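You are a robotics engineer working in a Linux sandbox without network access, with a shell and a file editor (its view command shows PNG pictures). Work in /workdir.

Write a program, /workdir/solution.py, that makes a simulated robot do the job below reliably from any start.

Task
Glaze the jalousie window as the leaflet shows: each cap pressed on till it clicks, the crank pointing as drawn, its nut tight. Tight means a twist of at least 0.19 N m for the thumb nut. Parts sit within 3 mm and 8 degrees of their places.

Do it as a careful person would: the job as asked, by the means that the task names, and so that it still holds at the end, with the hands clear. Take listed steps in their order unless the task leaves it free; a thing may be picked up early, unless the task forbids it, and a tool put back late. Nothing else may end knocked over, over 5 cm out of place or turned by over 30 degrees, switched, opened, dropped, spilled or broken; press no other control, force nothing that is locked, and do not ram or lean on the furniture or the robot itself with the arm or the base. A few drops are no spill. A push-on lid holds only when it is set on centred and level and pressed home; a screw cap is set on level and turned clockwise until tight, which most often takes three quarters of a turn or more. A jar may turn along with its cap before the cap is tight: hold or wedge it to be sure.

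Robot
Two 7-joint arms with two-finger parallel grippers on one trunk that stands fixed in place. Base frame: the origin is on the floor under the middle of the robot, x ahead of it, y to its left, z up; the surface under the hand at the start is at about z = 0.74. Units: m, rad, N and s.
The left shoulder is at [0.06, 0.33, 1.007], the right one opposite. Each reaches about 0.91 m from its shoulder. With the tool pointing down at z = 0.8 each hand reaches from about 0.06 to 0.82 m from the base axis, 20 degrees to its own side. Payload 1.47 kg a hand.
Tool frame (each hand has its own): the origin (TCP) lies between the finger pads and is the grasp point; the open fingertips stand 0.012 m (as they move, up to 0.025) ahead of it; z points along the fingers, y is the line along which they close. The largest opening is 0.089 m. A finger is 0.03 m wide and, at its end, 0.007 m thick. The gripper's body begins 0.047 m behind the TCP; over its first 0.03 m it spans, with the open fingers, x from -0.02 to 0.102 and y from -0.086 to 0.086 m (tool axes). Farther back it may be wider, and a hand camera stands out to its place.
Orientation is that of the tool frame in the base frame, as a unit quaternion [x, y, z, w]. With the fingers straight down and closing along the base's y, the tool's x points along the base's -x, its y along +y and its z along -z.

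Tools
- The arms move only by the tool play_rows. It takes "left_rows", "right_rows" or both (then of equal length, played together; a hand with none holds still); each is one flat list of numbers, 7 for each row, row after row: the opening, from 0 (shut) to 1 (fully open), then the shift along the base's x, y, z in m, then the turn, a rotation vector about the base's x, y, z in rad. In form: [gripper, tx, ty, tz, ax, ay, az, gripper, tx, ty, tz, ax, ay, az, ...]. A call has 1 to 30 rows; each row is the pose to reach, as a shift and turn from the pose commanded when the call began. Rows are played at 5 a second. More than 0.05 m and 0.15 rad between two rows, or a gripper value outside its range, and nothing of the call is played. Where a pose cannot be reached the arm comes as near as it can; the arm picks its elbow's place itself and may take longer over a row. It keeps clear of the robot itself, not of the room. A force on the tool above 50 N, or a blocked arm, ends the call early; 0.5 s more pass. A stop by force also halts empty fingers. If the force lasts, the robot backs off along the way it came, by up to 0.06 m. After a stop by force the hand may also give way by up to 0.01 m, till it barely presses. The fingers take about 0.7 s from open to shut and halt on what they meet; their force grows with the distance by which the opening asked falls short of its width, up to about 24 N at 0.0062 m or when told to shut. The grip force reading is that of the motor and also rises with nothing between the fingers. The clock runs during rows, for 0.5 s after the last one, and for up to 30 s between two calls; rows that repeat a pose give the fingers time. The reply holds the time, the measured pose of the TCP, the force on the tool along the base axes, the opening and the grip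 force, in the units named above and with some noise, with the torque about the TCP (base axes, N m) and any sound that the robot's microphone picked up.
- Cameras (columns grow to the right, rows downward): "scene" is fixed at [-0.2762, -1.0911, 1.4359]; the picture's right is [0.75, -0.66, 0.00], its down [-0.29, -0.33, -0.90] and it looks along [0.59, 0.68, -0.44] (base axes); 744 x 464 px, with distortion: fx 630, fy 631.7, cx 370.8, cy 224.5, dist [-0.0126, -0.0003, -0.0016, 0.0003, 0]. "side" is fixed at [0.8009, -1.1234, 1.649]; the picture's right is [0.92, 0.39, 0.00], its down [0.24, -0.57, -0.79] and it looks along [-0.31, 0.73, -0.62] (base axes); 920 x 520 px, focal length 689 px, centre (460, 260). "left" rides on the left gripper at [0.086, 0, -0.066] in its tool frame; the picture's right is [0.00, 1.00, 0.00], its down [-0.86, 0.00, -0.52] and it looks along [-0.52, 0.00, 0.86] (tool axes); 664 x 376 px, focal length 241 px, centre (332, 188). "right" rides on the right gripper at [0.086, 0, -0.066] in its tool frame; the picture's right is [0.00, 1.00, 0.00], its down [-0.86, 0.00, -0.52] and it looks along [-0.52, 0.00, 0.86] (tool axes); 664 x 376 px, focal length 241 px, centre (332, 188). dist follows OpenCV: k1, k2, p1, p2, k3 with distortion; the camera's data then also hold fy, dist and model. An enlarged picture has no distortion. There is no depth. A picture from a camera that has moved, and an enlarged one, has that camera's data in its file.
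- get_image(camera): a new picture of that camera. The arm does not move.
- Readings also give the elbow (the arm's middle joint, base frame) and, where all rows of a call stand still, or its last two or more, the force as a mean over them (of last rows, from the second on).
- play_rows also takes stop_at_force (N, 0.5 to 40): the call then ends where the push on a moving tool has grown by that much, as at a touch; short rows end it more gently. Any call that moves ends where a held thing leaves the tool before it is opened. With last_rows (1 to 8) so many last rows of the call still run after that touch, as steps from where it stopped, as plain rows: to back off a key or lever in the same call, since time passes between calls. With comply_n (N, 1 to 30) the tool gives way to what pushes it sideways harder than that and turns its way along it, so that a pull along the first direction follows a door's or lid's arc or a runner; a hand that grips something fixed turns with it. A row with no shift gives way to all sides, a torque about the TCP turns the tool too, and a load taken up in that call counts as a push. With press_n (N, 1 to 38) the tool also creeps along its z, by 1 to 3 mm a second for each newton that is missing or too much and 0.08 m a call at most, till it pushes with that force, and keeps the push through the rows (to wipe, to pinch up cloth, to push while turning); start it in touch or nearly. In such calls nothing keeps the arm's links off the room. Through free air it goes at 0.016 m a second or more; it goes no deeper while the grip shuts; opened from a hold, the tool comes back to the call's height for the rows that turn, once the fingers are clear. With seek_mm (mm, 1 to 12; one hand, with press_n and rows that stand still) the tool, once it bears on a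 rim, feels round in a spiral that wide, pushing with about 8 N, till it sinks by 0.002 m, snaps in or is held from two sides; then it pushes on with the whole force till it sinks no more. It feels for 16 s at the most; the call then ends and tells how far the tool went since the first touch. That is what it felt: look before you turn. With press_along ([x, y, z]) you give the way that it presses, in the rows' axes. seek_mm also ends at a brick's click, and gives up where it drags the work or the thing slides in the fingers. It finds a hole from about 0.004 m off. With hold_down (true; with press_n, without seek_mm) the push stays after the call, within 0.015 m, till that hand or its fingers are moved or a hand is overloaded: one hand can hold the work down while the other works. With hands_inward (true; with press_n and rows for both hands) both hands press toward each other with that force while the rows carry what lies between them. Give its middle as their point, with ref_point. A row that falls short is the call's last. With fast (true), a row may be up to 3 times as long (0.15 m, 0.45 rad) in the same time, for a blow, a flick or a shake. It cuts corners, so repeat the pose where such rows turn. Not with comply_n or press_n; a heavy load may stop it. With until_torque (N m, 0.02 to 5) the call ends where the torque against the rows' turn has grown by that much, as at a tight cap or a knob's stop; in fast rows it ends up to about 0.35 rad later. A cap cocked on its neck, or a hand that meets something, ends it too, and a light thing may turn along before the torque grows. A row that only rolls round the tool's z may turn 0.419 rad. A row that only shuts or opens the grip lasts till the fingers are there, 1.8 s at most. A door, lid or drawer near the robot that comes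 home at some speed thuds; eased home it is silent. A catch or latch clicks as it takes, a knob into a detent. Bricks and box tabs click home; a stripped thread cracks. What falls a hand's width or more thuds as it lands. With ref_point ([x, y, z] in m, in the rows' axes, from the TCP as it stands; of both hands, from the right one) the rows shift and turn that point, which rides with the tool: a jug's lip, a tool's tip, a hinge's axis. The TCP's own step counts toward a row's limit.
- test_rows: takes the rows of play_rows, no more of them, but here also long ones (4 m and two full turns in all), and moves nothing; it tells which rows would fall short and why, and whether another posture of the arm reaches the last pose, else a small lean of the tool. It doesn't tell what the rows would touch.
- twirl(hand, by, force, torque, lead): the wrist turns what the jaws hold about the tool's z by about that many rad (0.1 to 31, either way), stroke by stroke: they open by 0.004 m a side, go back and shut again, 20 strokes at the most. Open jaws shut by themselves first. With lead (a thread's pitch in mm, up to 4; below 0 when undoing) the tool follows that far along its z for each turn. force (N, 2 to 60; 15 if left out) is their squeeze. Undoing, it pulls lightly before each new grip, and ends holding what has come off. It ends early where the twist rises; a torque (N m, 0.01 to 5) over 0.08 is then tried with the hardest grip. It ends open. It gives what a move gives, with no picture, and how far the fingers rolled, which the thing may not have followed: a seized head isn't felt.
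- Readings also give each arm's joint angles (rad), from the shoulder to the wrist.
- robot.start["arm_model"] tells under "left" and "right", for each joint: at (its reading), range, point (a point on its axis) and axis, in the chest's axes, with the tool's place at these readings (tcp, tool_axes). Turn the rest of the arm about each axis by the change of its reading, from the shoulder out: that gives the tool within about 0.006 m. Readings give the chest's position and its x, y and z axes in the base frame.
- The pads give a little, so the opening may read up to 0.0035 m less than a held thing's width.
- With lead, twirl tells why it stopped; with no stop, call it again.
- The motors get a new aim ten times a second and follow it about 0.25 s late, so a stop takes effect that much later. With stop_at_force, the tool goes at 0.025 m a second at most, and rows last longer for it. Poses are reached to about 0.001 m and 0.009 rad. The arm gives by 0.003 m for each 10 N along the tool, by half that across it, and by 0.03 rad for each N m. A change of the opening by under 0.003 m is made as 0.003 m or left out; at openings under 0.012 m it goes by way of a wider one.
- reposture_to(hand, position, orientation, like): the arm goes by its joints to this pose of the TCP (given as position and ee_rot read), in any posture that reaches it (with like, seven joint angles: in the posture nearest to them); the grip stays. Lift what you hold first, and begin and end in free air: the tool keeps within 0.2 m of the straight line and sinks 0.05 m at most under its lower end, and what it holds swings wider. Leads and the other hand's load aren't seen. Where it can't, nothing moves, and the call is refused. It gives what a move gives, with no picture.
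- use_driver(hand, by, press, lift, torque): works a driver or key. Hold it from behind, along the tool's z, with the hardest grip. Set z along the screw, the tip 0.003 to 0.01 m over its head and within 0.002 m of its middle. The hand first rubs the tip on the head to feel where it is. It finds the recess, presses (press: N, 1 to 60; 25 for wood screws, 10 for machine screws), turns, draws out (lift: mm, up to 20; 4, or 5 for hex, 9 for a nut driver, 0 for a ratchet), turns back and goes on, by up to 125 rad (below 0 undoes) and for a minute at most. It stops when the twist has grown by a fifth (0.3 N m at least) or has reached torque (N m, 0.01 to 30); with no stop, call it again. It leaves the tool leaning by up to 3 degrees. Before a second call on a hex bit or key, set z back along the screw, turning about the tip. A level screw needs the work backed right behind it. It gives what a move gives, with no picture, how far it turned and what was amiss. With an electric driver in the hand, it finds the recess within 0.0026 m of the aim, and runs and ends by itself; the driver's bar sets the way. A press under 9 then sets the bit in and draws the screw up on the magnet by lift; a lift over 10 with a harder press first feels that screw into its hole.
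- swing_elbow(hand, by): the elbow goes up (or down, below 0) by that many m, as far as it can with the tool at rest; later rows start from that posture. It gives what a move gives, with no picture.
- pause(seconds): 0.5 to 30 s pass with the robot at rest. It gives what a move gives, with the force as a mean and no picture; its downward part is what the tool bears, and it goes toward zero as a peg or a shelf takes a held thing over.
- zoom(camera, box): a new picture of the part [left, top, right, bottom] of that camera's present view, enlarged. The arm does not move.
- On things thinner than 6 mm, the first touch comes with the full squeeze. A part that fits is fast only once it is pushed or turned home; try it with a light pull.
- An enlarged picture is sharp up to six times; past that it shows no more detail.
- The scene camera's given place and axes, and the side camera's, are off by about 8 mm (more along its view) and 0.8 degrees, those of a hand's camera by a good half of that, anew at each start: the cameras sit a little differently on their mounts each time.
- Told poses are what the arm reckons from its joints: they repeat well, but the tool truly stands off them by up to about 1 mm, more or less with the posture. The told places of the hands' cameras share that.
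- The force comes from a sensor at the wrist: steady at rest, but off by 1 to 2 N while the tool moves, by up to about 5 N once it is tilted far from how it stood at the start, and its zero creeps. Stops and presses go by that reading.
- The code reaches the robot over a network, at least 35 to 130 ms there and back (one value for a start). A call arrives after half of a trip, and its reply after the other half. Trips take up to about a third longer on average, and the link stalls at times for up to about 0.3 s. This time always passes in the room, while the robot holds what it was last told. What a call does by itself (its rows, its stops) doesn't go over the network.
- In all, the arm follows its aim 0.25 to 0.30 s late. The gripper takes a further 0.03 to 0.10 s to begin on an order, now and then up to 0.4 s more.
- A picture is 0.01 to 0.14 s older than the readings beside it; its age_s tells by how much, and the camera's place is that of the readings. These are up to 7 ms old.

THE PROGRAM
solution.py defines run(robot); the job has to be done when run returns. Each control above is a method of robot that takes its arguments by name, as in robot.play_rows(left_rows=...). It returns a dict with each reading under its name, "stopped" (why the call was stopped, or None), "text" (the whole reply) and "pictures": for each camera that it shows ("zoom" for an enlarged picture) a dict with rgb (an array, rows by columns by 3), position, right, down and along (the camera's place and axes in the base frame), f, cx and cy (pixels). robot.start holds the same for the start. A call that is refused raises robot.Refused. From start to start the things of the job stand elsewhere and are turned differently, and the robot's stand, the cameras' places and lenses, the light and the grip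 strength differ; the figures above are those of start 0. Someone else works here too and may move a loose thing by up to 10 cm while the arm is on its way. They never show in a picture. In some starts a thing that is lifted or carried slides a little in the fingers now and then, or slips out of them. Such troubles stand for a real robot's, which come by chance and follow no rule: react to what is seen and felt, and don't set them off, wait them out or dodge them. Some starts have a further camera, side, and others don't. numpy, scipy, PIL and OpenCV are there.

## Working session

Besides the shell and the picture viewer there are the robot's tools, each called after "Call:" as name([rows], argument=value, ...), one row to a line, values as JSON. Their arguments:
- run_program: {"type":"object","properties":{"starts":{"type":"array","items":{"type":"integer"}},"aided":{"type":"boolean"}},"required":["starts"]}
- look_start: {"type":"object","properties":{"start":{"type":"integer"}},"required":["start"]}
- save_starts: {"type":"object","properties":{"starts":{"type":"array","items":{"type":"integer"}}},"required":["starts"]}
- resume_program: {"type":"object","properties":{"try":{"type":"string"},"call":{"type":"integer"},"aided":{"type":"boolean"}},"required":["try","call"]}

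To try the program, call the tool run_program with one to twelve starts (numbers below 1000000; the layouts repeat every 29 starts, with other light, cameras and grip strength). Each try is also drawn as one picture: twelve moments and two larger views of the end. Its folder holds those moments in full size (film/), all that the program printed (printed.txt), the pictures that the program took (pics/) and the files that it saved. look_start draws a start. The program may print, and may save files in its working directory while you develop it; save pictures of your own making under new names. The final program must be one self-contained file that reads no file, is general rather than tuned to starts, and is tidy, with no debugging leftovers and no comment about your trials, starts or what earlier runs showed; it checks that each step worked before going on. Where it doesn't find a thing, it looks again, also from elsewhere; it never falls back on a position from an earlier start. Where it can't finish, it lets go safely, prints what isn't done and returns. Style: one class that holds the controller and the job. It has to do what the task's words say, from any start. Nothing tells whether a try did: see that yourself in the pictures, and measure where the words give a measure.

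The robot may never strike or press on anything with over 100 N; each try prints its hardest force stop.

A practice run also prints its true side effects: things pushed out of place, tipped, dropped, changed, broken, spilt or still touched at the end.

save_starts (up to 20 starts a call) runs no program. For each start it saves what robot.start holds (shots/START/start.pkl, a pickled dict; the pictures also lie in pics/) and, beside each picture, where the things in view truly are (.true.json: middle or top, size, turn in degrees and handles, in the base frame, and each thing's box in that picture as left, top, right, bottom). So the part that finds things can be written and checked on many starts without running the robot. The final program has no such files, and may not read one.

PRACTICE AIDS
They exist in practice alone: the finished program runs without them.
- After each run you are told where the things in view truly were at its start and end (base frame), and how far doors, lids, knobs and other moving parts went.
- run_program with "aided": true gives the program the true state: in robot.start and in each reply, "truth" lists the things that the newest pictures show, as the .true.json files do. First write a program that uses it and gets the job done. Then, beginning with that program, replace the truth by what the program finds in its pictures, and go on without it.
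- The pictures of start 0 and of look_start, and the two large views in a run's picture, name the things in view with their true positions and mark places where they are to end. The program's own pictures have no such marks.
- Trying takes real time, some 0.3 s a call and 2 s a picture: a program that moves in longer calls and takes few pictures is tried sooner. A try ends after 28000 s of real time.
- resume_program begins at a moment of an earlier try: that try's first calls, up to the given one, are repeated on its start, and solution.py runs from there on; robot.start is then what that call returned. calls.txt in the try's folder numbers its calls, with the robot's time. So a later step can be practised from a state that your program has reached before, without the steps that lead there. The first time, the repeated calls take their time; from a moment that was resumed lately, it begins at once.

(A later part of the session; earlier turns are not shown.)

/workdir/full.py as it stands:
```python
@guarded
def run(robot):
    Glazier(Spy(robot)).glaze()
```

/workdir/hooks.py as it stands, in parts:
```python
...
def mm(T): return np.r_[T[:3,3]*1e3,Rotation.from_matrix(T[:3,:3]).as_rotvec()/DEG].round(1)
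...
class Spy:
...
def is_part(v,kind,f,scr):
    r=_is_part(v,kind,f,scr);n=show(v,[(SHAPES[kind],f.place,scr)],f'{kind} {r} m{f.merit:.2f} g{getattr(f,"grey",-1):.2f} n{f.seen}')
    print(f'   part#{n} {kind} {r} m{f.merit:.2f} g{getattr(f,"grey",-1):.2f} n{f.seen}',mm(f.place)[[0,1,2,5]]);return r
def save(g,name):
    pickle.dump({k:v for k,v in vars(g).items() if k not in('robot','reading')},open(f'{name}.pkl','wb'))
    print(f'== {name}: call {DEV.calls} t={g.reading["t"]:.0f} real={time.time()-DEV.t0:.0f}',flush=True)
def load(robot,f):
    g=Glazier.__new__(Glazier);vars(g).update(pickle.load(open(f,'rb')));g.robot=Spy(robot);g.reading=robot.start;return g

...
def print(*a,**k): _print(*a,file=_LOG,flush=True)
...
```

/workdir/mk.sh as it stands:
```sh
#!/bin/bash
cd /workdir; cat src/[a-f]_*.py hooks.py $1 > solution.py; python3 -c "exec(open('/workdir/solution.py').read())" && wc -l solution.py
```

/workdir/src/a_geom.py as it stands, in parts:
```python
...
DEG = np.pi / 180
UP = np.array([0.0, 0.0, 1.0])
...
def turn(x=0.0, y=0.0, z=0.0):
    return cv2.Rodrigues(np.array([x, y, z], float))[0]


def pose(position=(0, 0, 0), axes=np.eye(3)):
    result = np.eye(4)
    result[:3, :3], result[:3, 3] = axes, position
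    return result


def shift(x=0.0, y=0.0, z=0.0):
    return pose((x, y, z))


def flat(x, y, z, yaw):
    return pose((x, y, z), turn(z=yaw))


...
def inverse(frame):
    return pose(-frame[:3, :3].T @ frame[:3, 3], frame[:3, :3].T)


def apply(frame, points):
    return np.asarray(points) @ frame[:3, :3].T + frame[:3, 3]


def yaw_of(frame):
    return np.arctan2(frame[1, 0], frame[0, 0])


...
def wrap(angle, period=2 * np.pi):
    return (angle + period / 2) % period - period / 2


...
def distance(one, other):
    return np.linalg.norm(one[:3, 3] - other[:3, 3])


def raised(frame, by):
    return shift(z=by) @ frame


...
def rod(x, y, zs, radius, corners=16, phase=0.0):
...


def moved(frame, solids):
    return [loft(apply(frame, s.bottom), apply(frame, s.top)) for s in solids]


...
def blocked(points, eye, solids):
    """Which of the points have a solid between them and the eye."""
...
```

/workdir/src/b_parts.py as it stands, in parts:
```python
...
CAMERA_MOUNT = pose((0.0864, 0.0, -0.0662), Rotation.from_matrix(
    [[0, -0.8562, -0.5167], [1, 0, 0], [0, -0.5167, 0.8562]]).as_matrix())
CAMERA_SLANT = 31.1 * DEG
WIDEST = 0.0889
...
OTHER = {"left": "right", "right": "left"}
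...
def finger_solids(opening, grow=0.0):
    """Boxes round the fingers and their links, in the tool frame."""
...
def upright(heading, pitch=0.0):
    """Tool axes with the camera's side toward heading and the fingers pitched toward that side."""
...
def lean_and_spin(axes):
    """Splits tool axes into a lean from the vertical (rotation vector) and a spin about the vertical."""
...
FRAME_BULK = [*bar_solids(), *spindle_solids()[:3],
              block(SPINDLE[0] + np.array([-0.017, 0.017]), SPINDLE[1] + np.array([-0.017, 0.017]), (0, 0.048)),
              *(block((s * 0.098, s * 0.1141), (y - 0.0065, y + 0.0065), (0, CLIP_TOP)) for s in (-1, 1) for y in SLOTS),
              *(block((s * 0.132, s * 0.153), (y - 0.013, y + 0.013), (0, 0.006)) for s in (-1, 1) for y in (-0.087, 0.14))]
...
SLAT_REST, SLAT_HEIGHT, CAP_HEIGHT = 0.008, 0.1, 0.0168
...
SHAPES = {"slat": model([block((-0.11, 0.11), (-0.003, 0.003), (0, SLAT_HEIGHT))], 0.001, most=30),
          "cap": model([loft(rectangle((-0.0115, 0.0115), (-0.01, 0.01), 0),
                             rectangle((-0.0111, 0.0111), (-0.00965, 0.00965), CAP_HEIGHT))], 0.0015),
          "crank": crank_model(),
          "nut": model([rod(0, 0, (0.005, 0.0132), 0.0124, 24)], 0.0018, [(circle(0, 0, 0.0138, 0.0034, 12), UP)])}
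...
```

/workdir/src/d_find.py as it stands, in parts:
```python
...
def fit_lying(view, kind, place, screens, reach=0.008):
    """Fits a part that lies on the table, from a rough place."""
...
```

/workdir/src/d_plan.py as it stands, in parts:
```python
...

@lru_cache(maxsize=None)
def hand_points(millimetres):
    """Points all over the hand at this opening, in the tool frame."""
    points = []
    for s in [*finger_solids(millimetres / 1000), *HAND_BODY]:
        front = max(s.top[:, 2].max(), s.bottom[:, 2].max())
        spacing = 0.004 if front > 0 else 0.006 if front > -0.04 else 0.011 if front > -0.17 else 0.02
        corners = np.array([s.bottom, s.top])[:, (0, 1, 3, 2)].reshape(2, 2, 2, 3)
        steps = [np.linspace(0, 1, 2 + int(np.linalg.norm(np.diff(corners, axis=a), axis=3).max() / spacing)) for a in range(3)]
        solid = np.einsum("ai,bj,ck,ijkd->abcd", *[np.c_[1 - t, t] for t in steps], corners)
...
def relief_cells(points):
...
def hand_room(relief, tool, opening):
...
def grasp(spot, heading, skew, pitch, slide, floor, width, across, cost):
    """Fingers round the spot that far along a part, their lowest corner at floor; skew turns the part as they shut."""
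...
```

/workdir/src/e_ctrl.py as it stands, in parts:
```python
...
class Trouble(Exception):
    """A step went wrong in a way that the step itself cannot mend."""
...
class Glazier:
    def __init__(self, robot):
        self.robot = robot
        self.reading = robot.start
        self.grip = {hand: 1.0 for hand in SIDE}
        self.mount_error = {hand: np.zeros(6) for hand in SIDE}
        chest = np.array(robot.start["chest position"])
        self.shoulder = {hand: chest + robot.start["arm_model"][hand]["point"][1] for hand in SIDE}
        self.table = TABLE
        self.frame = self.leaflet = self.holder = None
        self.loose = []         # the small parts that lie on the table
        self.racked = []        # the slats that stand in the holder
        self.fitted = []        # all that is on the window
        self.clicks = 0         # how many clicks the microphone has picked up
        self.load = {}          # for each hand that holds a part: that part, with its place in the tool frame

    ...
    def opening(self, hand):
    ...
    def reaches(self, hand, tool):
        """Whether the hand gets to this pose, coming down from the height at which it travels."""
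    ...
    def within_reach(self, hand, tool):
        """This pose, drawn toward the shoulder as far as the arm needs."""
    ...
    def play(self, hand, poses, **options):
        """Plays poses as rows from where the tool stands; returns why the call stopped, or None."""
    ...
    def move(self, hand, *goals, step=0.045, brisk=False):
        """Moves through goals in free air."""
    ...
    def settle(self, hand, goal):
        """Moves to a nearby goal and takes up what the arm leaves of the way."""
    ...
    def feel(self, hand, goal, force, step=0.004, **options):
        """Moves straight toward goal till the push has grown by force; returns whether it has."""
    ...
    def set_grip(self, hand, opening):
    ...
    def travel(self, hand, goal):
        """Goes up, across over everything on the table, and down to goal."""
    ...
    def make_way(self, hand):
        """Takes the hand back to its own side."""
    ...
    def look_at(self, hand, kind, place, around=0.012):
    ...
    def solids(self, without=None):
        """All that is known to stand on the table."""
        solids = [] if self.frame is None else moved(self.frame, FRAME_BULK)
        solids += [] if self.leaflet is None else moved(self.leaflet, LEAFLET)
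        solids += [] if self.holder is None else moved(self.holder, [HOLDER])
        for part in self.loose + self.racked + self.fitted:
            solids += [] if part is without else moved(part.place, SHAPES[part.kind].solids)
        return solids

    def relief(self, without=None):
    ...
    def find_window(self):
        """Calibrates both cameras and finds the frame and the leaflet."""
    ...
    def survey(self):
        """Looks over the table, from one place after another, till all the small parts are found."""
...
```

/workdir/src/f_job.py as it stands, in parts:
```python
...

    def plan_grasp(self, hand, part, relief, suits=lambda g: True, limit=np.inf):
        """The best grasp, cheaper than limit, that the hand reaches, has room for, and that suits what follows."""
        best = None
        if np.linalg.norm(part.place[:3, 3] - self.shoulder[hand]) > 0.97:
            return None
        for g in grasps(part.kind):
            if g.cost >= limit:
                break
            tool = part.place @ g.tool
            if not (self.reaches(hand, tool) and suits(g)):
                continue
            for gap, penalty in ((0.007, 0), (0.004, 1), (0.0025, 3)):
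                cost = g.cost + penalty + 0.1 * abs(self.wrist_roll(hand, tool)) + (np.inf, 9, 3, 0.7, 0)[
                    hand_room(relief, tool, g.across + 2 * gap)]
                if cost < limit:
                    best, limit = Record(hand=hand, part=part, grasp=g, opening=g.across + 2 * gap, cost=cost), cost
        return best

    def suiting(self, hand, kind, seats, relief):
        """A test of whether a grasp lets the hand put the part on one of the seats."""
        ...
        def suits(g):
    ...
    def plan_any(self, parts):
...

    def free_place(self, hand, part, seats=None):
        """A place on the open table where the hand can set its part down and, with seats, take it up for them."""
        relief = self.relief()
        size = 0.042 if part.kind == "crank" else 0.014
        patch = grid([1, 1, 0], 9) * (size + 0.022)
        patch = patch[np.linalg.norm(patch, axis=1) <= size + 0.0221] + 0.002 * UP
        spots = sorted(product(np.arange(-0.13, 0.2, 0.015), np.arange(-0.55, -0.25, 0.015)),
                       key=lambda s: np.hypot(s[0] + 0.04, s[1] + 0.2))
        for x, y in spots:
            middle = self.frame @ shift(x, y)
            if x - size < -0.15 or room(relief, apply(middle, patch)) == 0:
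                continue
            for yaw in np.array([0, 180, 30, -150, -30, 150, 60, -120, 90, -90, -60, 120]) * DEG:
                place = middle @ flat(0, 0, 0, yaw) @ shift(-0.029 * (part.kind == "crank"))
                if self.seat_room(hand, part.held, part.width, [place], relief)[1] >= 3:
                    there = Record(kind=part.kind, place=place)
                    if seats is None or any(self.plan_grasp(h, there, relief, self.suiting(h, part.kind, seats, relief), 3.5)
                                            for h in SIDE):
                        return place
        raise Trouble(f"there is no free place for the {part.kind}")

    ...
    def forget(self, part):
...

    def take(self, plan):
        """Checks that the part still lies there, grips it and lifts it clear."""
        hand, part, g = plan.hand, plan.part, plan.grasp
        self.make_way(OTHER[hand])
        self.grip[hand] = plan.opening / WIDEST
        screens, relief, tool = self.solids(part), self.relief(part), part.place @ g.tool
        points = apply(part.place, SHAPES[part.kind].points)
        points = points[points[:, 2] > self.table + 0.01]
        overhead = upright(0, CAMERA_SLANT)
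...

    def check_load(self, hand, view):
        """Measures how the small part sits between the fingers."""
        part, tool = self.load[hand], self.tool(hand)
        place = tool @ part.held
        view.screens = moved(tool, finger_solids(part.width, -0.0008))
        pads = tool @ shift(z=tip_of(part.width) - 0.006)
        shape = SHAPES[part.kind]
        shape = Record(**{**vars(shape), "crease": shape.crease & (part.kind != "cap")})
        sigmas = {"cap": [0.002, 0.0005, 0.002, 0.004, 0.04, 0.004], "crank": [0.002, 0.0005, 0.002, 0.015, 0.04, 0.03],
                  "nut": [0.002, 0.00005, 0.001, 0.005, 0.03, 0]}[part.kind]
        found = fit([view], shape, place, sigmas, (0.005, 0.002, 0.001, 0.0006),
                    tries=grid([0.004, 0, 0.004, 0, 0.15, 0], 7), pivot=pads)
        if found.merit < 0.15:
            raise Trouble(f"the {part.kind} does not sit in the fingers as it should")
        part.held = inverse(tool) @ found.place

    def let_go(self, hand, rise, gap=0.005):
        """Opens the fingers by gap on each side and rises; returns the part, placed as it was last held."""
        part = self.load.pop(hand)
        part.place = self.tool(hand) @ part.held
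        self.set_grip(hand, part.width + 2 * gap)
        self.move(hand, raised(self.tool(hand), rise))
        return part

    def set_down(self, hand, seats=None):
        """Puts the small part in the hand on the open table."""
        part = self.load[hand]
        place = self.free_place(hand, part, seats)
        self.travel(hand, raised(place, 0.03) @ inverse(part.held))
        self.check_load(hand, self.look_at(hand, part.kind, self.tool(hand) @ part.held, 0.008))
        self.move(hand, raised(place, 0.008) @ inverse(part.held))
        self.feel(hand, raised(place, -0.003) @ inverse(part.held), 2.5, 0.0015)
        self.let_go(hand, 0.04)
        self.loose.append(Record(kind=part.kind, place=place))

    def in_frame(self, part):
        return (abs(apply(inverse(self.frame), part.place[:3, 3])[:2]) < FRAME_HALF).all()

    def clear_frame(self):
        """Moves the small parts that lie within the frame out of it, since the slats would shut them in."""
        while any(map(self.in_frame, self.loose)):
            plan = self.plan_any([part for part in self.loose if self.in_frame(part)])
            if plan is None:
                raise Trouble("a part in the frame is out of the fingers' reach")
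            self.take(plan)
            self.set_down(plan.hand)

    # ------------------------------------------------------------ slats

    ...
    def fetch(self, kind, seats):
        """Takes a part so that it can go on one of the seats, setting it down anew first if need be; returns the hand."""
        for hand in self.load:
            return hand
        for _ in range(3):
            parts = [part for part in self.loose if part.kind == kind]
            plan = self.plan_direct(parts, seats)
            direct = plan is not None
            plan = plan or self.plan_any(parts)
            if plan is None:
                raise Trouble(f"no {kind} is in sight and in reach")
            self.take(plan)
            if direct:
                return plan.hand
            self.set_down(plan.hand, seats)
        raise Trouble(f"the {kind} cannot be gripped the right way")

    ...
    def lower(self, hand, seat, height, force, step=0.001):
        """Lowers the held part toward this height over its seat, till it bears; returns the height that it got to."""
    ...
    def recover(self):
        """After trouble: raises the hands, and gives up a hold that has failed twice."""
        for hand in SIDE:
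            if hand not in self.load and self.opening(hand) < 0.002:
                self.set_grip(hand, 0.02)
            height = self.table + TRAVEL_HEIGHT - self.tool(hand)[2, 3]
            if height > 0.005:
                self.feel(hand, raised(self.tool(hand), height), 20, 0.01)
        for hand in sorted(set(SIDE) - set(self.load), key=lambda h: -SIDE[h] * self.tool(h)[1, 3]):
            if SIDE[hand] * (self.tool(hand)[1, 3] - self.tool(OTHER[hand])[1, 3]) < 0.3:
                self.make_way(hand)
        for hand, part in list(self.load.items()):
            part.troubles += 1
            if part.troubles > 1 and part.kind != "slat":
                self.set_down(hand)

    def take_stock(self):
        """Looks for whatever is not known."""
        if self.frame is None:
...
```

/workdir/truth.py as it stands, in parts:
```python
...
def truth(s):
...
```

```bash
cd /workdir; cat truth.py; ls shots; python3 -c "
from truth import truth
for t in truth(4): print(t['name'],t['centre'],t['yaw'],t.get('size'))
"
```

```text
import json,glob
def truth(s):
    T={}
    for f in glob.glob(f'/workdir/shots/{s}/pics/*.true.json'):
        for t in json.load(open(f))['things']: T[(t['name'],tuple(t['centre']))]=t
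    return list(T.values())
0
1
10
11
12
13
14
2
3
4
5
6
7
8
9
green slat [0.66, 0.47, 0.798] -93.0 [0.006, 0.22, 0.1]
green slat [0.656, 0.39, 0.798] -93.0 [0.006, 0.22, 0.1]
frosted slat [0.661, 0.51, 0.798] -93.0 [0.006, 0.22, 0.1]
frosted slat [0.658, 0.43, 0.798] -93.0 [0.006, 0.22, 0.1]
window crank [0.611, 0.045, 0.757] 28.0 [0.08, 0.024, 0.034]
clip cap [0.508, -0.305, 0.748] 171.0 [0.02, 0.023, 0.017]
clip cap [0.463, -0.381, 0.748] 136.0 [0.02, 0.023, 0.017]
clip cap [0.606, -0.18, 0.748] -83.0 [0.02, 0.023, 0.017]
clip cap [0.552, -0.081, 0.748] -101.0 [0.02, 0.023, 0.017]
clip cap [0.558, -0.239, 0.748] 145.0 [0.02, 0.023, 0.017]
clip cap [0.482, -0.172, 0.748] 81.0 [0.02, 0.023, 0.017]
clip cap [0.677, -0.358, 0.748] 73.0 [0.02, 0.023, 0.017]
clip cap [0.567, -0.468, 0.748] 87.0 [0.02, 0.023, 0.017]
thumb nut [0.666, -0.079, 0.747] 85.0 [0.025, 0.025, 0.014]
```

```bash
cd /workdir; cat > t5.py <<'E'
import glob,pickle,time,sys
exec(''.join(open(f).read() for f in sorted(glob.glob('/workdir/src/[a-f]_*.py'))))
from truth import truth
np.set_printoptions(precision=3,suppress=True,linewidth=200)
FC=[(.4655,-.0047),(.415,.147),(.465,.195),(.565,.09),(.565,.095),(.515,.045),(.565,.05),(.465,-.004),(.47,-.005),(.565,-.055),(.565,-.05),(.613,-.055),(.515,.245),(.625,-.005),(.615,.047)]
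NAME={'clip cap':'cap','thumb nut':'nut','window crank':'crank'}
def desc(p):
    if p is None: return 'NONE'
    g=p.grasp;T=p.part.place@g.tool;return f"{p.hand} cost {p.cost:.1f} pitch {g.pitch/DEG:.0f} slide {g.slide*1e3:.0f} w {g.width*1e3:.0f} across {g.across*1e3:.0f} open {p.opening*1e3:.0f} head {wrap(lean_and_spin(T[:3,:3])[1]+np.pi)/DEG:.0f}"
def world(s):
    st=pickle.load(open(f'shots/{s}/start.pkl','rb'));g=Glazier(Record(start=st));F=flat(*FC[s],.74,0);g.frame=F;g.leaflet=F@flat(.24,0,0,0)
    for t in truth(s):
        if t['name'] in NAME:
            k=NAME[t['name']];g.loose.append(Record(kind=k,place=flat(*t['centre'][:2],.74,(t['yaw']+(90 if k=='cap' else 0))*DEG)@shift(-.028*(k=='crank'))))
    return g,F
if __name__=='__main__':
  for s in range(15):
    g,F=world(s)
    print('layout',s,len(g.loose),'in frame:',[p.kind for p in g.loose if g.in_frame(p)])
    for p in g.loose:
        t0=time.time();pl=g.plan_any([p])
        if pl is None or pl.cost>3: print('  ',p.kind,(inverse(F)@p.place)[:2,3],desc(pl),round(time.time()-t0,2))
E
time python3 t5.py
```

```text
layout 0 10 in frame: ['cap', 'cap', 'cap']
layout 1 10 in frame: ['crank', 'cap', 'cap']
   cap [ 0.091 -0.066] right cost 6.1 pitch 30 slide -4 w 20 across 24 open 32 head -8 1.49
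layout 2 10 in frame: ['crank', 'cap', 'cap']
layout 3 10 in frame: ['crank', 'cap', 'cap', 'cap']
   cap [ 0.172 -0.139] right cost 3.8 pitch 10 slide 4 w 20 across 28 open 42 head 8 0.28
   cap [-0.076 -0.102] left cost 4.5 pitch 40 slide -4 w 20 across 28 open 42 head -166 1.21
layout 4 10 in frame: ['crank', 'cap', 'nut']
   cap [-0.013 -0.176] right cost 3.0 pitch 20 slide -4 w 23 across 27 open 41 head -89 0.39
   nut [ 0.101 -0.174] NONE 0.85
layout 5 10 in frame: ['cap', 'cap', 'cap', 'cap']
   cap [ 0.083 -0.168] right cost 9.8 pitch 40 slide -8 w 20 across 29 open 37 head -32 1.21
layout 6 10 in frame: ['cap', 'cap', 'cap']
   cap [ 0.091 -0.086] right cost 13.6 pitch 40 slide -8 w 23 across 27 open 41 head -20 1.04
   cap [ 0.221 -0.102] NONE 0.26
layout 7 10 in frame: ['cap', 'nut']
layout 8 10 in frame: ['crank', 'cap', 'cap', 'cap', 'nut']
   crank [ 0.089 -0.156] right cost 5.9 pitch 10 slide -4 w 15 across 15 open 29 head -102 0.47
layout 9 10 in frame: ['nut']
   nut [ 0.024 -0.184] right cost 4.9 pitch 0 slide 8 w 25 across 25 open 39 head 88 0.79
layout 10 10 in frame: ['cap', 'cap']
layout 11 10 in frame: ['crank', 'cap', 'cap']
   cap [ 0.16  -0.188] right cost 3.8 pitch 10 slide 4 w 20 across 28 open 42 head 4 0.18
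   cap [ 0.198 -0.047] right cost 3.4 pitch 20 slide 0 w 23 across 29 open 43 head 3 0.09
   cap [ 0.08  -0.171] NONE 0.77
   cap [ 0.028 -0.236] right cost 4.8 pitch 10 slide -8 w 23 across 27 open 41 head 90 0.59
layout 12 10 in frame: ['cap', 'cap', 'cap']
   cap [0.162 0.005] left cost 9.7 pitch 0 slide 8 w 20 across 29 open 37 head -28 0.83
layout 13 10 in frame: ['cap', 'cap', 'cap', 'cap', 'cap']
   cap [-0.047 -0.179] right cost 9.2 pitch 10 slide -8 w 23 across 29 open 37 head -107 1.13
layout 14 10 in frame: ['cap', 'cap', 'cap', 'nut']
   nut [-0.012 -0.185] right cost 10.9 pitch 0 slide 8 w 25 across 25 open 39 head 85 1.05
real	0m21.215s
user	0m21.330s
sys	0m0.056s
```

```bash
cd /workdir; cat > e5.py <<'E'
@guarded
def run(robot):
    g=Glazier(Spy(robot));g.find_window();g.survey();save(g,'survey')
    for kind in ('cap','nut','crank'):
        p=[p for p in g.loose if p.kind==kind and g.in_frame(p)][0];relief=g.relief(p);h='right'
        top=dict(nut=.0138,cap=CAP_HEIGHT,crank=.012)[kind];way=np.r_[-np.sign(p.place[:2,3]-g.frame[:2,3]),0]*.015
        best=None
        for slide,head in product((0,.004,-.004,.008,-.008),np.arange(0,360,15)*DEG):
            tool=p.place@grasp(.024*(kind=='crank'),head,0,0,slide,top,0,0,0).tool
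            if g.reaches(h,tool):
                r=min(hand_room(relief,shift(*way*k)@tool,0) for k in(0,.5,1))
                if best is None or r>best[0]: best=(r,tool,slide,head/DEG)
        print(kind,best[0],best[2:],mm(p.place));tool=best[1]
        if best[0]==0: continue
        g.grip[h]=0;g.travel(h,raised(tool,.08));truth(g,h,kind) if kind!='cap' else 0
        v=g.look_at(h,kind,p.place);f=fit_lying(v,kind,p.place,g.solids(p));print('before',mm(f.place),f.merit)
        g.settle(h,raised(tool,.04));g.feel(h,raised(tool,-.004),2,.0015);T=g.tool(h);print(mm(inverse(tool)@T))
        for k in range(3):
            T=g.tool(h);g.play(h,[shift(*way*j/9)@T for j in range(4)],press_n=4,press_along=[0,0,-1]);print(g.reading[h+'_force'],mm(g.tool(h))[:3])
        g.move(h,raised(g.tool(h),.06));truth(g,h,kind) if kind!='cap' else 0
        v=g.look_at(h,kind,p.place,.03)
        f=max((fit_lying(v,kind,shift(*way*k)@p.place,g.solids(p)) for k in(0,.5,1)),key=lambda f:f.merit);print('after',mm(f.place),f.merit);p.place=f.place
E
./mk.sh e5.py
```

```text
1551 solution.py
```

Call:
run_program(starts=[4], aided=true)

```text
start 4: the program ran to its end; ended at 36 s after 54 calls; force stops 0; side effects: none; picture: runs/022_start4/film.png
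truly, at the start (base frame, m): green slat middle [0.66, 0.47, 0.798], turned -93.0 degrees; green slat middle [0.656, 0.39, 0.798], turned -93.0 degrees; frosted slat middle [0.661, 0.51, 0.798], turned -93.0 degrees; frosted slat middle [0.658, 0.43, 0.798], turned -93.0 degrees; window crank middle [0.611, 0.045, 0.757], turned 28.0 degrees; clip cap middle [0.508, -0.305, 0.748], turned 171.0 degrees; clip cap middle [0.463, -0.381, 0.748], turned 136.0 degrees; clip cap middle [0.606, -0.18, 0.748], turned -83.0 degrees; clip cap middle [0.552, -0.081, 0.748], turned -101.0 degrees; clip cap middle [0.558, -0.239, 0.748], turned 145.0 degrees; clip cap middle [0.482, -0.172, 0.748], turned 81.0 degrees; clip cap middle [0.677, -0.358, 0.748], turned 73.0 degrees; clip cap middle [0.567, -0.468, 0.748], turned 87.0 degrees; thumb nut middle [0.666, -0.079, 0.747], turned 85.0 degrees
truly, at the end (base frame, m): green slat middle [0.66, 0.47, 0.798], turned -93.0 degrees; green slat middle [0.656, 0.39, 0.798], turned -93.0 degrees; frosted slat middle [0.661, 0.51, 0.798], turned -93.0 degrees; frosted slat middle [0.658, 0.43, 0.798], turned -93.0 degrees; window crank middle [0.611, 0.045, 0.757], turned 28.0 degrees; clip cap middle [0.508, -0.305, 0.748], turned 171.0 degrees; clip cap middle [0.463, -0.381, 0.748], turned 136.0 degrees; clip cap middle [0.606, -0.18, 0.748], turned -83.0 degrees; clip cap middle [0.552, -0.081, 0.748], turned -101.0 degrees; clip cap middle [0.558, -0.239, 0.748], turned 145.0 degrees; clip cap middle [0.482, -0.172, 0.748], turned 81.0 degrees; clip cap middle [0.677, -0.358, 0.748], turned 73.0 degrees; clip cap middle [0.567, -0.468, 0.748], turned 87.0 degrees; thumb nut middle [0.666, -0.079, 0.747], turned 85.0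 degrees; slat holder middle [0.659, 0.45, 0.76], turned -93.0 degrees
olution.py", line 1512, in run
    try: f(robot)
         ~^^^^^^^
  File "solution.py", line 1534, in run
    p=[p for p in g.loose if p.kind==kind and g.in_frame(p)][0];relief=g.relief(p);h='right'
      ~~~~~~~~~~~~~~~~~~~~~~~~~~~~~~~~~~~~~~~~~~~~~~~~~~~~~~^^^
IndexError: list index out of range

real 39
```

```bash
cd /workdir; ./lg | tail -42
```

```text
 fit#1 [24] find_window m0.28 n1052 d [-0.8 -1.6 -0.8 -0. -0. 0. ]
 fit#2 [27] find_window m0.26 n1063 d [1.2 -0.1 1.7 0. -0. 0. ]
 fit#3 [29] sight_frame m0.27 n1122 d [0.3 0.2 0.9 -0.1 -0.1 0.1]
 part#4 crank True m0.44 g0.93 n208 [585.3 29.5 738.5 28.6]
 part#5 nut True m0.34 g0.00 n92 [665.6 -80.2 738.5 -0. ]
 part#6 cap True m0.27 g0.98 n119 [550.4 492.1 738.5 93. ]
 part#7 cap False m0.23 g0.98 n119 [552. 461.6 738.5 93. ]
 part#8 cap False m0.24 g0.99 n119 [553.3 439.1 738.5 93. ]
 part#9 cap False m0.06 g1.00 n119 [572.3 477.4 738.5 -5.2]
 part#10 cap False m0.05 g1.00 n119 [576.2 439. 738.5 -6.3]
 part#11 cap False m0.10 g1.00 n119 [575.9 491.8 738.5 -2.8]
 part#12 cap False m0.24 g0.99 n119 [586.6 437.8 738.5 -2.7]
 part#13 cap False m0.08 g1.00 n119 [592.7 458.6 738.5 87. ]
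 part#14 cap False m0.09 g1.00 n119 [594.4 489.5 738.5 87. ]
 part#15 cap False m0.11 g1.00 n119 [597.9 497.8 738.5 -2.6]
 part#16 cap False m0.08 g1.00 n119 [601.6 436.8 738.5 -5.5]
 part#17 cap False m0.09 g0.99 n119 [610.7 423.9 738.5 86. ]
 part#18 cap False m0.06 g1.00 n119 [615.3 473.4 738.5 -5.4]
 part#19 cap False m0.18 g0.97 n119 [609.6 407.6 738.5 87.7]
 fit#20 [47] sight_frame m0.29 n543 d [-0.3 1.5 -1.5 -0. -0.1 0. ]
 part#21 cap True m0.46 g0.71 n119 [461.2 -383.6 738.6 45.8]
 part#22 cap True m0.43 g0.75 n119 [566.4 -472.2 738.5 -3.7]
 part#23 cap True m0.48 g0.66 n119 [480.6 -173.6 738.5 170.7]
 part#24 cap True m0.40 g0.80 n119 [506.7 -307.5 738.5 81.3]
 part#25 cap True m0.45 g0.79 n119 [606. -181.5 738.6 7.3]
 part#26 cap True m0.38 g0.84 n119 [557.9 -240.6 738.5 54.7]
 part#27 cap True m0.42 g0.87 n119 [677.2 -361.4 738.5 -17.3]
== survey: call 54 t=34 real=39
Traceback (most recent call last):
 File "solution.py", line 1512, in run
 try: f(robot)
 ~^^^^^^^
 File "solution.py", line 1534, in run
 p=[p for p in g.loose if p.kind==kind and g.in_frame(p)][0];relief=g.relief(p);h='right'
 ~~~~~~~~~~~~~~~~~~~~~~~~~~~~~~~~~~~~~~~~~~~~~~~~~~~~~~^^^
IndexError: list index out of range
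```

```bash
cd /workdir; sed -i 's/g.find_window();g.survey()/g.take_stock()/' e5.py; ./mk.sh e5.py
```

```text
1551 solution.py
```

Call:
run_program(starts=[4], aided=true)

```text
start 4: the program ran to its end; ended at 94 s after 84 calls; force stops 0; side effects: none; picture: runs/023_start4/film.png
truly, at the start (base frame, m): green slat middle [0.66, 0.47, 0.798], turned -93.0 degrees; green slat middle [0.656, 0.39, 0.798], turned -93.0 degrees; frosted slat middle [0.661, 0.51, 0.798], turned -93.0 degrees; frosted slat middle [0.658, 0.43, 0.798], turned -93.0 degrees; window crank middle [0.611, 0.045, 0.757], turned 28.0 degrees; clip cap middle [0.508, -0.305, 0.748], turned 171.0 degrees; clip cap middle [0.463, -0.381, 0.748], turned 136.0 degrees; clip cap middle [0.606, -0.18, 0.748], turned -83.0 degrees; clip cap middle [0.552, -0.081, 0.748], turned -101.0 degrees; clip cap middle [0.558, -0.239, 0.748], turned 145.0 degrees; clip cap middle [0.482, -0.172, 0.748], turned 81.0 degrees; clip cap middle [0.677, -0.358, 0.748], turned 73.0 degrees; clip cap middle [0.567, -0.468, 0.748], turned 87.0 degrees; thumb nut middle [0.666, -0.079, 0.747], turned 85.0 degrees
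truly, at the end (base frame, m): green slat middle [0.66, 0.47, 0.798], turned -93.0 degrees; green slat middle [0.656, 0.39, 0.798], turned -93.0 degrees; frosted slat middle [0.661, 0.51, 0.798], turned -93.0 degrees; frosted slat middle [0.658, 0.43, 0.798], turned -93.0 degrees; window crank middle [0.598, 0.059, 0.757], turned 28.0 degrees; clip cap middle [0.508, -0.305, 0.748], turned 171.0 degrees; clip cap middle [0.463, -0.381, 0.748], turned 136.0 degrees; clip cap middle [0.606, -0.18, 0.748], turned -83.0 degrees; clip cap middle [0.567, -0.065, 0.748], turned -101.0 degrees; clip cap middle [0.558, -0.239, 0.748], turned 145.0 degrees; clip cap middle [0.482, -0.172, 0.748], turned 81.0 degrees; clip cap middle [0.677, -0.358, 0.748], turned 73.0 degrees; clip cap middle [0.567, -0.468, 0.748], turned 87.0 degrees; thumb nut middle [0.653, -0.064, 0.747], turned 85.0 degrees; leaflet middle [0.915, 0.139, 0.873], turned -95.0 degrees; slat holder middle [0.659, 0.45, 0.76], turned -93.0 degrees
real 91
```

```bash
cd /workdir; ./lg | sed -n '/== survey/,$p'
```

```text
== survey: call 49 t=40 real=43
cap 4 (0.008, np.float64(105.0)) [551.2 -82.3 737.8 0. 0. -10.5]
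before [550.9 -81.3 737.7 -0. -0. -10.3] 0.4671039504466231
 [53] t=52.5 {f: 2} STOP row 28 force []
[-0.4 0.4 -2.6 0.1 0.2 0. ]
[-0.1, -1.2, 3.1] [556.4 -69.7 781.1]
[-0.8, -1.5, 5.0] [561.5 -64.9 780.9]
[-0.7, -1.2, 3.5] [566.1 -59.5 781.2]
after [566.7 -66.1 737.7 -0. 0. -10.5] 0.4904844254453243
nut 2 (-0.008, np.float64(29.999999999999996)) [666. -80. 737.8 0. 0. -0. ]
 truth thumb nut [0.666, -0.079, 0.747] yaw 85.0 tilt 0 [0.74, 0.754]
before [664.7 -78.7 737.8 -0. -0. -0. ] 0.4495321404313524
 [65] t=70.3 {f: 2} STOP row 27 force []
[0.2 0.3 -2.8 -0.3 -0.2 0.2]
[1.4, 0.2, 3.5] [656. -78.9 778.1]
[1.7, -1.5, 4.5] [651.8 -75.2 777.8]
[1.8, -1.2, 3.8] [646.2 -69.7 778.2]
 truth thumb nut [0.653, -0.064, 0.747] yaw 85.0 tilt 0 [0.74, 0.754]
after [651.6 -64.5 737.8 0. -0. -0. ] 0.377113168238656
crank 3 (0, np.float64(29.999999999999996)) [585.3 29.6 737.8 0. 0. 28.7]
 truth window crank [0.611, 0.045, 0.757] yaw 28.0 tilt 0 [0.74, 0.774]
before [585.4 30.5 737.9 -0. -0. 28.5] 0.3904262091134951
 [78] t=88.0 {f: 2} STOP row 28 force []
[0.4 -0.1 -2.4 -0.1 -0.1 0.1]
[1.3, -1.2, 3.8] [603.6 45.5 776.1]
[1.5, -1.0, 4.0] [598.3 51.5 775.9]
[1.3, -1.3, 3.7] [593.7 56.1 776. ]
 truth window crank [0.598, 0.059, 0.757] yaw 28.0 tilt 0 [0.74, 0.774]
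after [572.1 44.8 737.8 -0. -0. 28.4] 0.40002383411933545
```

```bash
cd /workdir; cp -r src old/src_0100; python3 - <<'E'
import re
p='src/f_job.py';s=open(p).read()
a=s.index('    def take(self, plan):');b=s.index('    def check_load(')
s=s[:a]+'''    def come_down(self, plan):
        """Checks that the part still lies there and brings the fingers down to it; returns the part's place."""
        hand, part, g = plan.hand, plan.part, plan.grasp
        self.make_way(OTHER[hand])
        self.grip[hand] = plan.opening / WIDEST
        screens, relief, tool = self.solids(part), self.relief(part), part.place @ g.tool
        points = apply(part.place, SHAPES[part.kind].points)
        points = points[points[:, 2] > self.table + 0.01]
        overhead = upright(0, CAMERA_SLANT)
        overhead = self.within_reach(hand, pose(points.mean(0) + 0.27 * UP - overhead @ CAMERA_MOUNT[:3, 3], overhead))
        hovers = [p for p in (raised(tool, h) for h in (0.035, 0.06, 0.09, 0.12, 0.16)) if hand_room(relief, p, plan.opening) >= 3]
        clear = [p for p in hovers if blocked(points, (p @ CAMERA_MOUNT)[:3, 3],
                                              screens + moved(p, finger_solids(plan.opening, 0.003))).mean() < 0.2]
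        self.travel(hand, clear[0] if clear else overhead)
        view = self.look_at(hand, part.kind, part.place)
        found = fit_lying(view, part.kind, part.place, screens, 0.005)
        if not is_part(view, part.kind, found, screens) or distance(found.place, part.place) > 0.005:
            raise Trouble(f"a {part.kind} is no longer where it lay")
        tool = found.place @ g.tool
        if not clear:
            self.travel(hand, raised(tool, 0.16))
        self.settle(hand, raised(tool, 0.035 if hand_room(relief, tool, plan.opening) >= 3 else self.tool(hand)[2, 3] - tool[2, 3]))
        if self.feel(hand, tool, 5) and self.tool(hand)[2, 3] > tool[2, 3] + 0.003:
            self.shunned.append(tool)
            raise Trouble(f"the fingers touched something on the way down to a {part.kind}")
        return found.place

    def take(self, plan):
        """Grips a part that lies on the table and lifts it off."""
        hand, part, g = plan.hand, plan.part, plan.grasp
        tool = self.come_down(plan) @ g.tool
        held = inverse(self.tool(hand)) @ tool @ g.held
        self.set_grip(hand, 0)
        if not g.width - 0.005 < self.opening(hand) < g.width + 0.005:
            self.set_grip(hand, plan.opening)
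            self.shunned.append(tool)
            raise Trouble(f"the fingers did not shut on the {part.kind}")
        held[1, 3] = g.held[1, 3]
        self.forget(part)
        self.load[hand] = Record(kind=part.kind, held=held, width=g.width, troubles=0)
        self.move(hand, raised(self.tool(hand), 0.03))

    def drag(self, plan):
        """Slides a part over the table, with the shut fingertips pressed on its top."""
        hand, place = plan.hand, self.come_down(plan)
        start = self.tool(hand)
        self.play(hand, [shift(*part * plan.way) @ start for part in np.clip(np.arange(-4, 12) / 10, 0, 1)],
                  press_n=4, press_along=[0, 0, -1])
        self.move(hand, raised(self.tool(hand), 0.02))
        plan.part.place = shift(*plan.way) @ flat(*place[:2, 3], self.table, yaw_of(place))

    def take_any(self, parts):
        """Takes one of the parts in whatever way is best, sliding it into the open first if need be; returns the hand."""
        for _ in range(4):
            plan = self.plan_any(parts)
            if plan is not None and plan.cost < 6:
                break
            pull = next(filter(None, map(self.plan_drag, parts)), None)
            if pull is None:
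                break
            self.drag(pull)
        plan = self.plan_any(parts)
        if plan is None:
            raise Trouble("no part that is needed is in sight and in reach")
        self.take(plan)
        return plan.hand

'''+s[b:]
a=s.index('    def let_go(');b=s.index('    def in_frame(')
s=s[:a]+'''    def set_down(self, hand, seats=None):
        """Puts the small part in the hand on the open table."""
        part = self.load[hand]
        for _ in range(3):
            place = self.free_place(hand, part, seats)
            self.travel(hand, raised(place, 0.04) @ inverse(part.held))
            if self.lower(hand, place, -0.008, 2.5, 0.002) < 0.008:
                break
            self.obstacles.append(rod(*(self.tool(hand) @ part.held)[:2, 3], (self.table, self.table + 0.035), 0.04))
        else:
            raise Trouble(f"something lies wherever the {part.kind} is to go")
        del self.load[hand]
        self.loose.append(Record(kind=part.kind, place=place))
        self.set_grip(hand, part.width + 0.012)
        self.move(hand, raised(self.tool(hand), 0.04))

'''+s[b:]
a=s.index('        while any(map(self.in_frame');b=s.index('    # ------------------------------------------------------------ slats')
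s=s[:a]+'''        while self.load or any(map(self.in_frame, self.loose)):
            self.set_down(next(iter(self.load), None) or self.take_any([part for part in self.loose if self.in_frame(part)]))

'''+s[b:]
a=s.index('    def free_place(')
s=s[:a]+'''    def plan_drag(self, part):
        """The best way to slide a part to where it lies more in the open, or None."""
        relief, points = self.relief(part), apply(part.place, SHAPES[part.kind].points)
        open_table = cv2.distanceTransform((relief[0] <= 1000 * self.table).astype(np.uint8), cv2.DIST_L2, 5)

        def clearance(way):
            return open_table[tuple(relief_cells(points + way).T)].min()

        ways = [length * turn(z=k * 22.5 * DEG)[0] for length, k in product((0.015, 0.03), range(16))]
        ways = [way for way in ways if all(clearance(part * way) > clearance(0) for part in (0.3, 0.6, 1))]
        for way, least in product(sorted(ways, key=clearance, reverse=True)[:4], (3, 2)):
            for hand, g in product(("right", "left"), fingertip_holds(part.kind)):
                tool = part.place @ g.tool
                if self.reaches(hand, tool) and not self.shuns(tool) and all(
                        hand_room(relief, shift(*k * way) @ tool, 0) >= least for k in (0, 0.5, 1)):
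                    return Record(hand=hand, part=part, grasp=g, opening=0.0, way=way)
        return None

'''+s[a:]
s=s.replace('''    def plan_grasp(self''','''    def shuns(self, tool):
        """Whether the hand has had trouble at about this pose."""
        return any(distance(tool, other) < 0.008 and abs(tool - other).max() < 0.25 for other in self.shunned)

    def plan_grasp(self''')
s=s.replace("if not (self.reaches(hand, tool) and suits(g)):","if not (self.reaches(hand, tool) and suits(g)) or self.shuns(tool):")
a=s.index('            direct = plan is not None');b=s.index('        raise Trouble(f"the {kind} cannot be gripped')
s=s[:a]+'''            if plan is not None:
                self.take(plan)
                return plan.hand
            self.set_down(self.take_any(parts), seats)
'''+s[b:]
s=s.replace("""        best = None
        for part in parts:
            relief = self.relief(part)
            for hand in ("right", "left"):
                best = self.plan_grasp(hand, part, relief, self.suiting(hand, part.kind, seats, relief),
                                       np.inf if best is None else best.cost - 0.3) or best""","""        best = None
        for part in parts:
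            relief = self.relief(part)
            for hand in ("right", "left"):
                best = self.plan_grasp(hand, part, relief, self.suiting(hand, part.kind, seats, relief),
                                       6 if best is None else best.cost - 0.3) or best""")
s=s.replace('''            if part.troubles > 1 and part.kind != "slat":
                self.set_down(hand)
''','''            if part.troubles > 1 and part.kind != "slat":
                self.set_down(hand)
        if not self.load:
            self.loose, self.racked, self.obstacles = [], [], []
''')
open(p,'w').write(s)

p='src/e_ctrl.py';s=open(p).read()
s=s.replace('''        self.clicks = 0 ''','''        self.obstacles = []     # solids round things that were felt but not seen
        self.shunned = []       # tool poses at which a grasp has failed
        self.clicks = 0 ''')
s=s.replace('''        solids = [] if self.frame is None else moved(self.frame, FRAME_BULK)
''','''        solids = self.obstacles + ([] if self.frame is None else moved(self.frame, FRAME_BULK))
''')
open(p,'w').write(s)

p='src/d_plan.py';s=open(p).read()
s+='''

@lru_cache(maxsize=None)
def fingertip_holds(kind):
    """The ways to set the shut fingertips just over a part's top, best first."""
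    spot, top = {"cap": (0, CAP_HEIGHT), "crank": (0.024, 0.012), "nut": (0, 0.0138)}[kind]
    return [grasp(spot, heading * DEG, 0, 0, slide, top + 0.002, 0, 0, 0)
            for slide, heading in product((0, 0.005, -0.005, 0.01, -0.01), range(0, 360, 15))]
'''
open(p,'w').write(s)
E
cat >> t5.py <<'E'
        if pl is None or pl.cost>6:
            d=g.plan_drag(p);print('      drag',d and (d.hand,d.way,d.grasp.slide),round(time.time()-t0,2))
            if d: p.place=shift(*d.way)@p.place;print('      then',desc(g.plan_any([p])))
E
python3 t5.py | grep -B1 -A1 drag; ./mk.sh full.py
```

```text
   cap [ 0.091 -0.066] right cost 6.1 pitch 30 slide -4 w 20 across 24 open 32 head -8 1.55
      drag None 2.12
layout 2 10 in frame: ['crank', 'cap', 'cap']
--
   nut [ 0.101 -0.174] NONE 0.85
      drag ('right', array([-0.028,  0.011,  0.   ]), -0.01) 0.91
      then right cost 3.4 pitch 30 slide 0 w 25 across 25 open 33 head -20
--
   cap [ 0.083 -0.168] right cost 9.8 pitch 40 slide -8 w 20 across 29 open 37 head -32 1.2
      drag ('right', array([-0.021,  0.021,  0.   ]), 0.005) 1.24
      then right cost 2.4 pitch 20 slide 0 w 23 across 27 open 41 head 13
--
   cap [ 0.091 -0.086] right cost 13.6 pitch 40 slide -8 w 23 across 27 open 41 head -20 1.03
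      drag None 1.35
   cap [ 0.221 -0.102] NONE 0.26
      drag None 0.31
layout 7 10 in frame: ['cap', 'nut']
--
   cap [ 0.08  -0.171] NONE 0.78
      drag ('right', array([-0.021,  0.021,  0.   ]), 0) 0.81
      then right cost 1.8 pitch 20 slide 4 w 23 across 23 open 37 head 17
--
   cap [0.162 0.005] left cost 9.7 pitch 0 slide 8 w 20 across 29 open 37 head -28 0.82
      drag ('left', array([ 0.021, -0.021,  0.   ]), 0.01) 0.87
      then left cost 1.5 pitch 20 slide 0 w 23 across 23 open 37 head 95
--
   cap [-0.047 -0.179] right cost 9.2 pitch 10 slide -8 w 23 across 29 open 37 head -107 1.15
      drag ('right', array([0.011, 0.028, 0.   ]), 0) 1.18
      then right cost 1.9 pitch 0 slide 0 w 20 across 20 open 34 head -41
--
   nut [-0.012 -0.185] right cost 10.9 pitch 0 slide 8 w 25 across 25 open 39 head 85 1.03
      drag ('right', array([-0.  ,  0.03,  0.  ]), 0.01) 1.08
      then right cost 0.1 pitch 0 slide 0 w 25 across 25 open 39 head 70
1587 solution.py
```

```bash
cd /workdir; python3 - <<'E'
p='src/d_plan.py';s=open(p).read()
a=s.index('    return [grasp(spot, heading * DEG, 0, 0, slide, top')
s=s[:a]+'''    leans = [(0, slide) for slide in (0, 0.005, -0.005, 0.01, -0.01)]
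    leans += [(pitch, 0.013 * (np.cos(pitch) - pitch) + off) for pitch in (20 * DEG, 40 * DEG) for off in (0, -0.005)]
    return [grasp(spot, heading * DEG, 0, pitch, slide, top + 0.002, 0, 0, 0)
            for (pitch, slide), heading in product(leans, range(0, 360, 15))]
'''
open(p,'w').write(s)
E
sed -i 's/d.grasp.slide)/d.grasp.slide,d.grasp.pitch\/DEG)/' t5.py; python3 t5.py | grep -B1 -A1 drag | head -24; ./mk.sh full.py
```

```text
   cap [ 0.091 -0.066] right cost 6.1 pitch 30 slide -4 w 20 across 24 open 32 head -8 1.44
      drag ('right', array([-0.028,  0.011,  0.   ]), np.float64(-0.004117134349823799), 40.0) 1.64
      then right cost 1.2 pitch 20 slide 0 w 20 across 24 open 38 head -8
--
   nut [ 0.101 -0.174] NONE 0.81
      drag ('right', array([-0.028,  0.011,  0.   ]), -0.01, 0.0) 0.87
      then right cost 3.4 pitch 30 slide 0 w 25 across 25 open 33 head -20
--
   cap [ 0.083 -0.168] right cost 9.8 pitch 40 slide -8 w 20 across 29 open 37 head -32 1.19
      drag ('right', array([-0.021,  0.021,  0.   ]), 0.005, 0.0) 1.23
      then right cost 2.4 pitch 20 slide 0 w 23 across 27 open 41 head 13
--
   cap [ 0.091 -0.086] right cost 13.6 pitch 40 slide -8 w 23 across 27 open 41 head -20 1.01
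      drag None 1.59
   cap [ 0.221 -0.102] NONE 0.27
      drag ('right', array([-0.028, -0.011,  0.   ]), np.float64(0.0008828656501762009), 40.0) 0.31
      then right cost 2.8 pitch 20 slide 4 w 23 across 27 open 41 head 47
--
   cap [ 0.08  -0.171] NONE 0.77
      drag ('right', array([-0.021,  0.021,  0.   ]), 0, 0.0) 0.8
      then right cost 1.8 pitch 20 slide 4 w 23 across 23 open 37 head 17
--
   cap [0.162 0.005] left cost 9.7 pitch 0 slide 8 w 20 across 29 open 37 head -28 0.81
      drag ('left', array([ 0.021, -0.021,  0.   ]), 0.01, 0.0) 0.87
1589 solution.py
```

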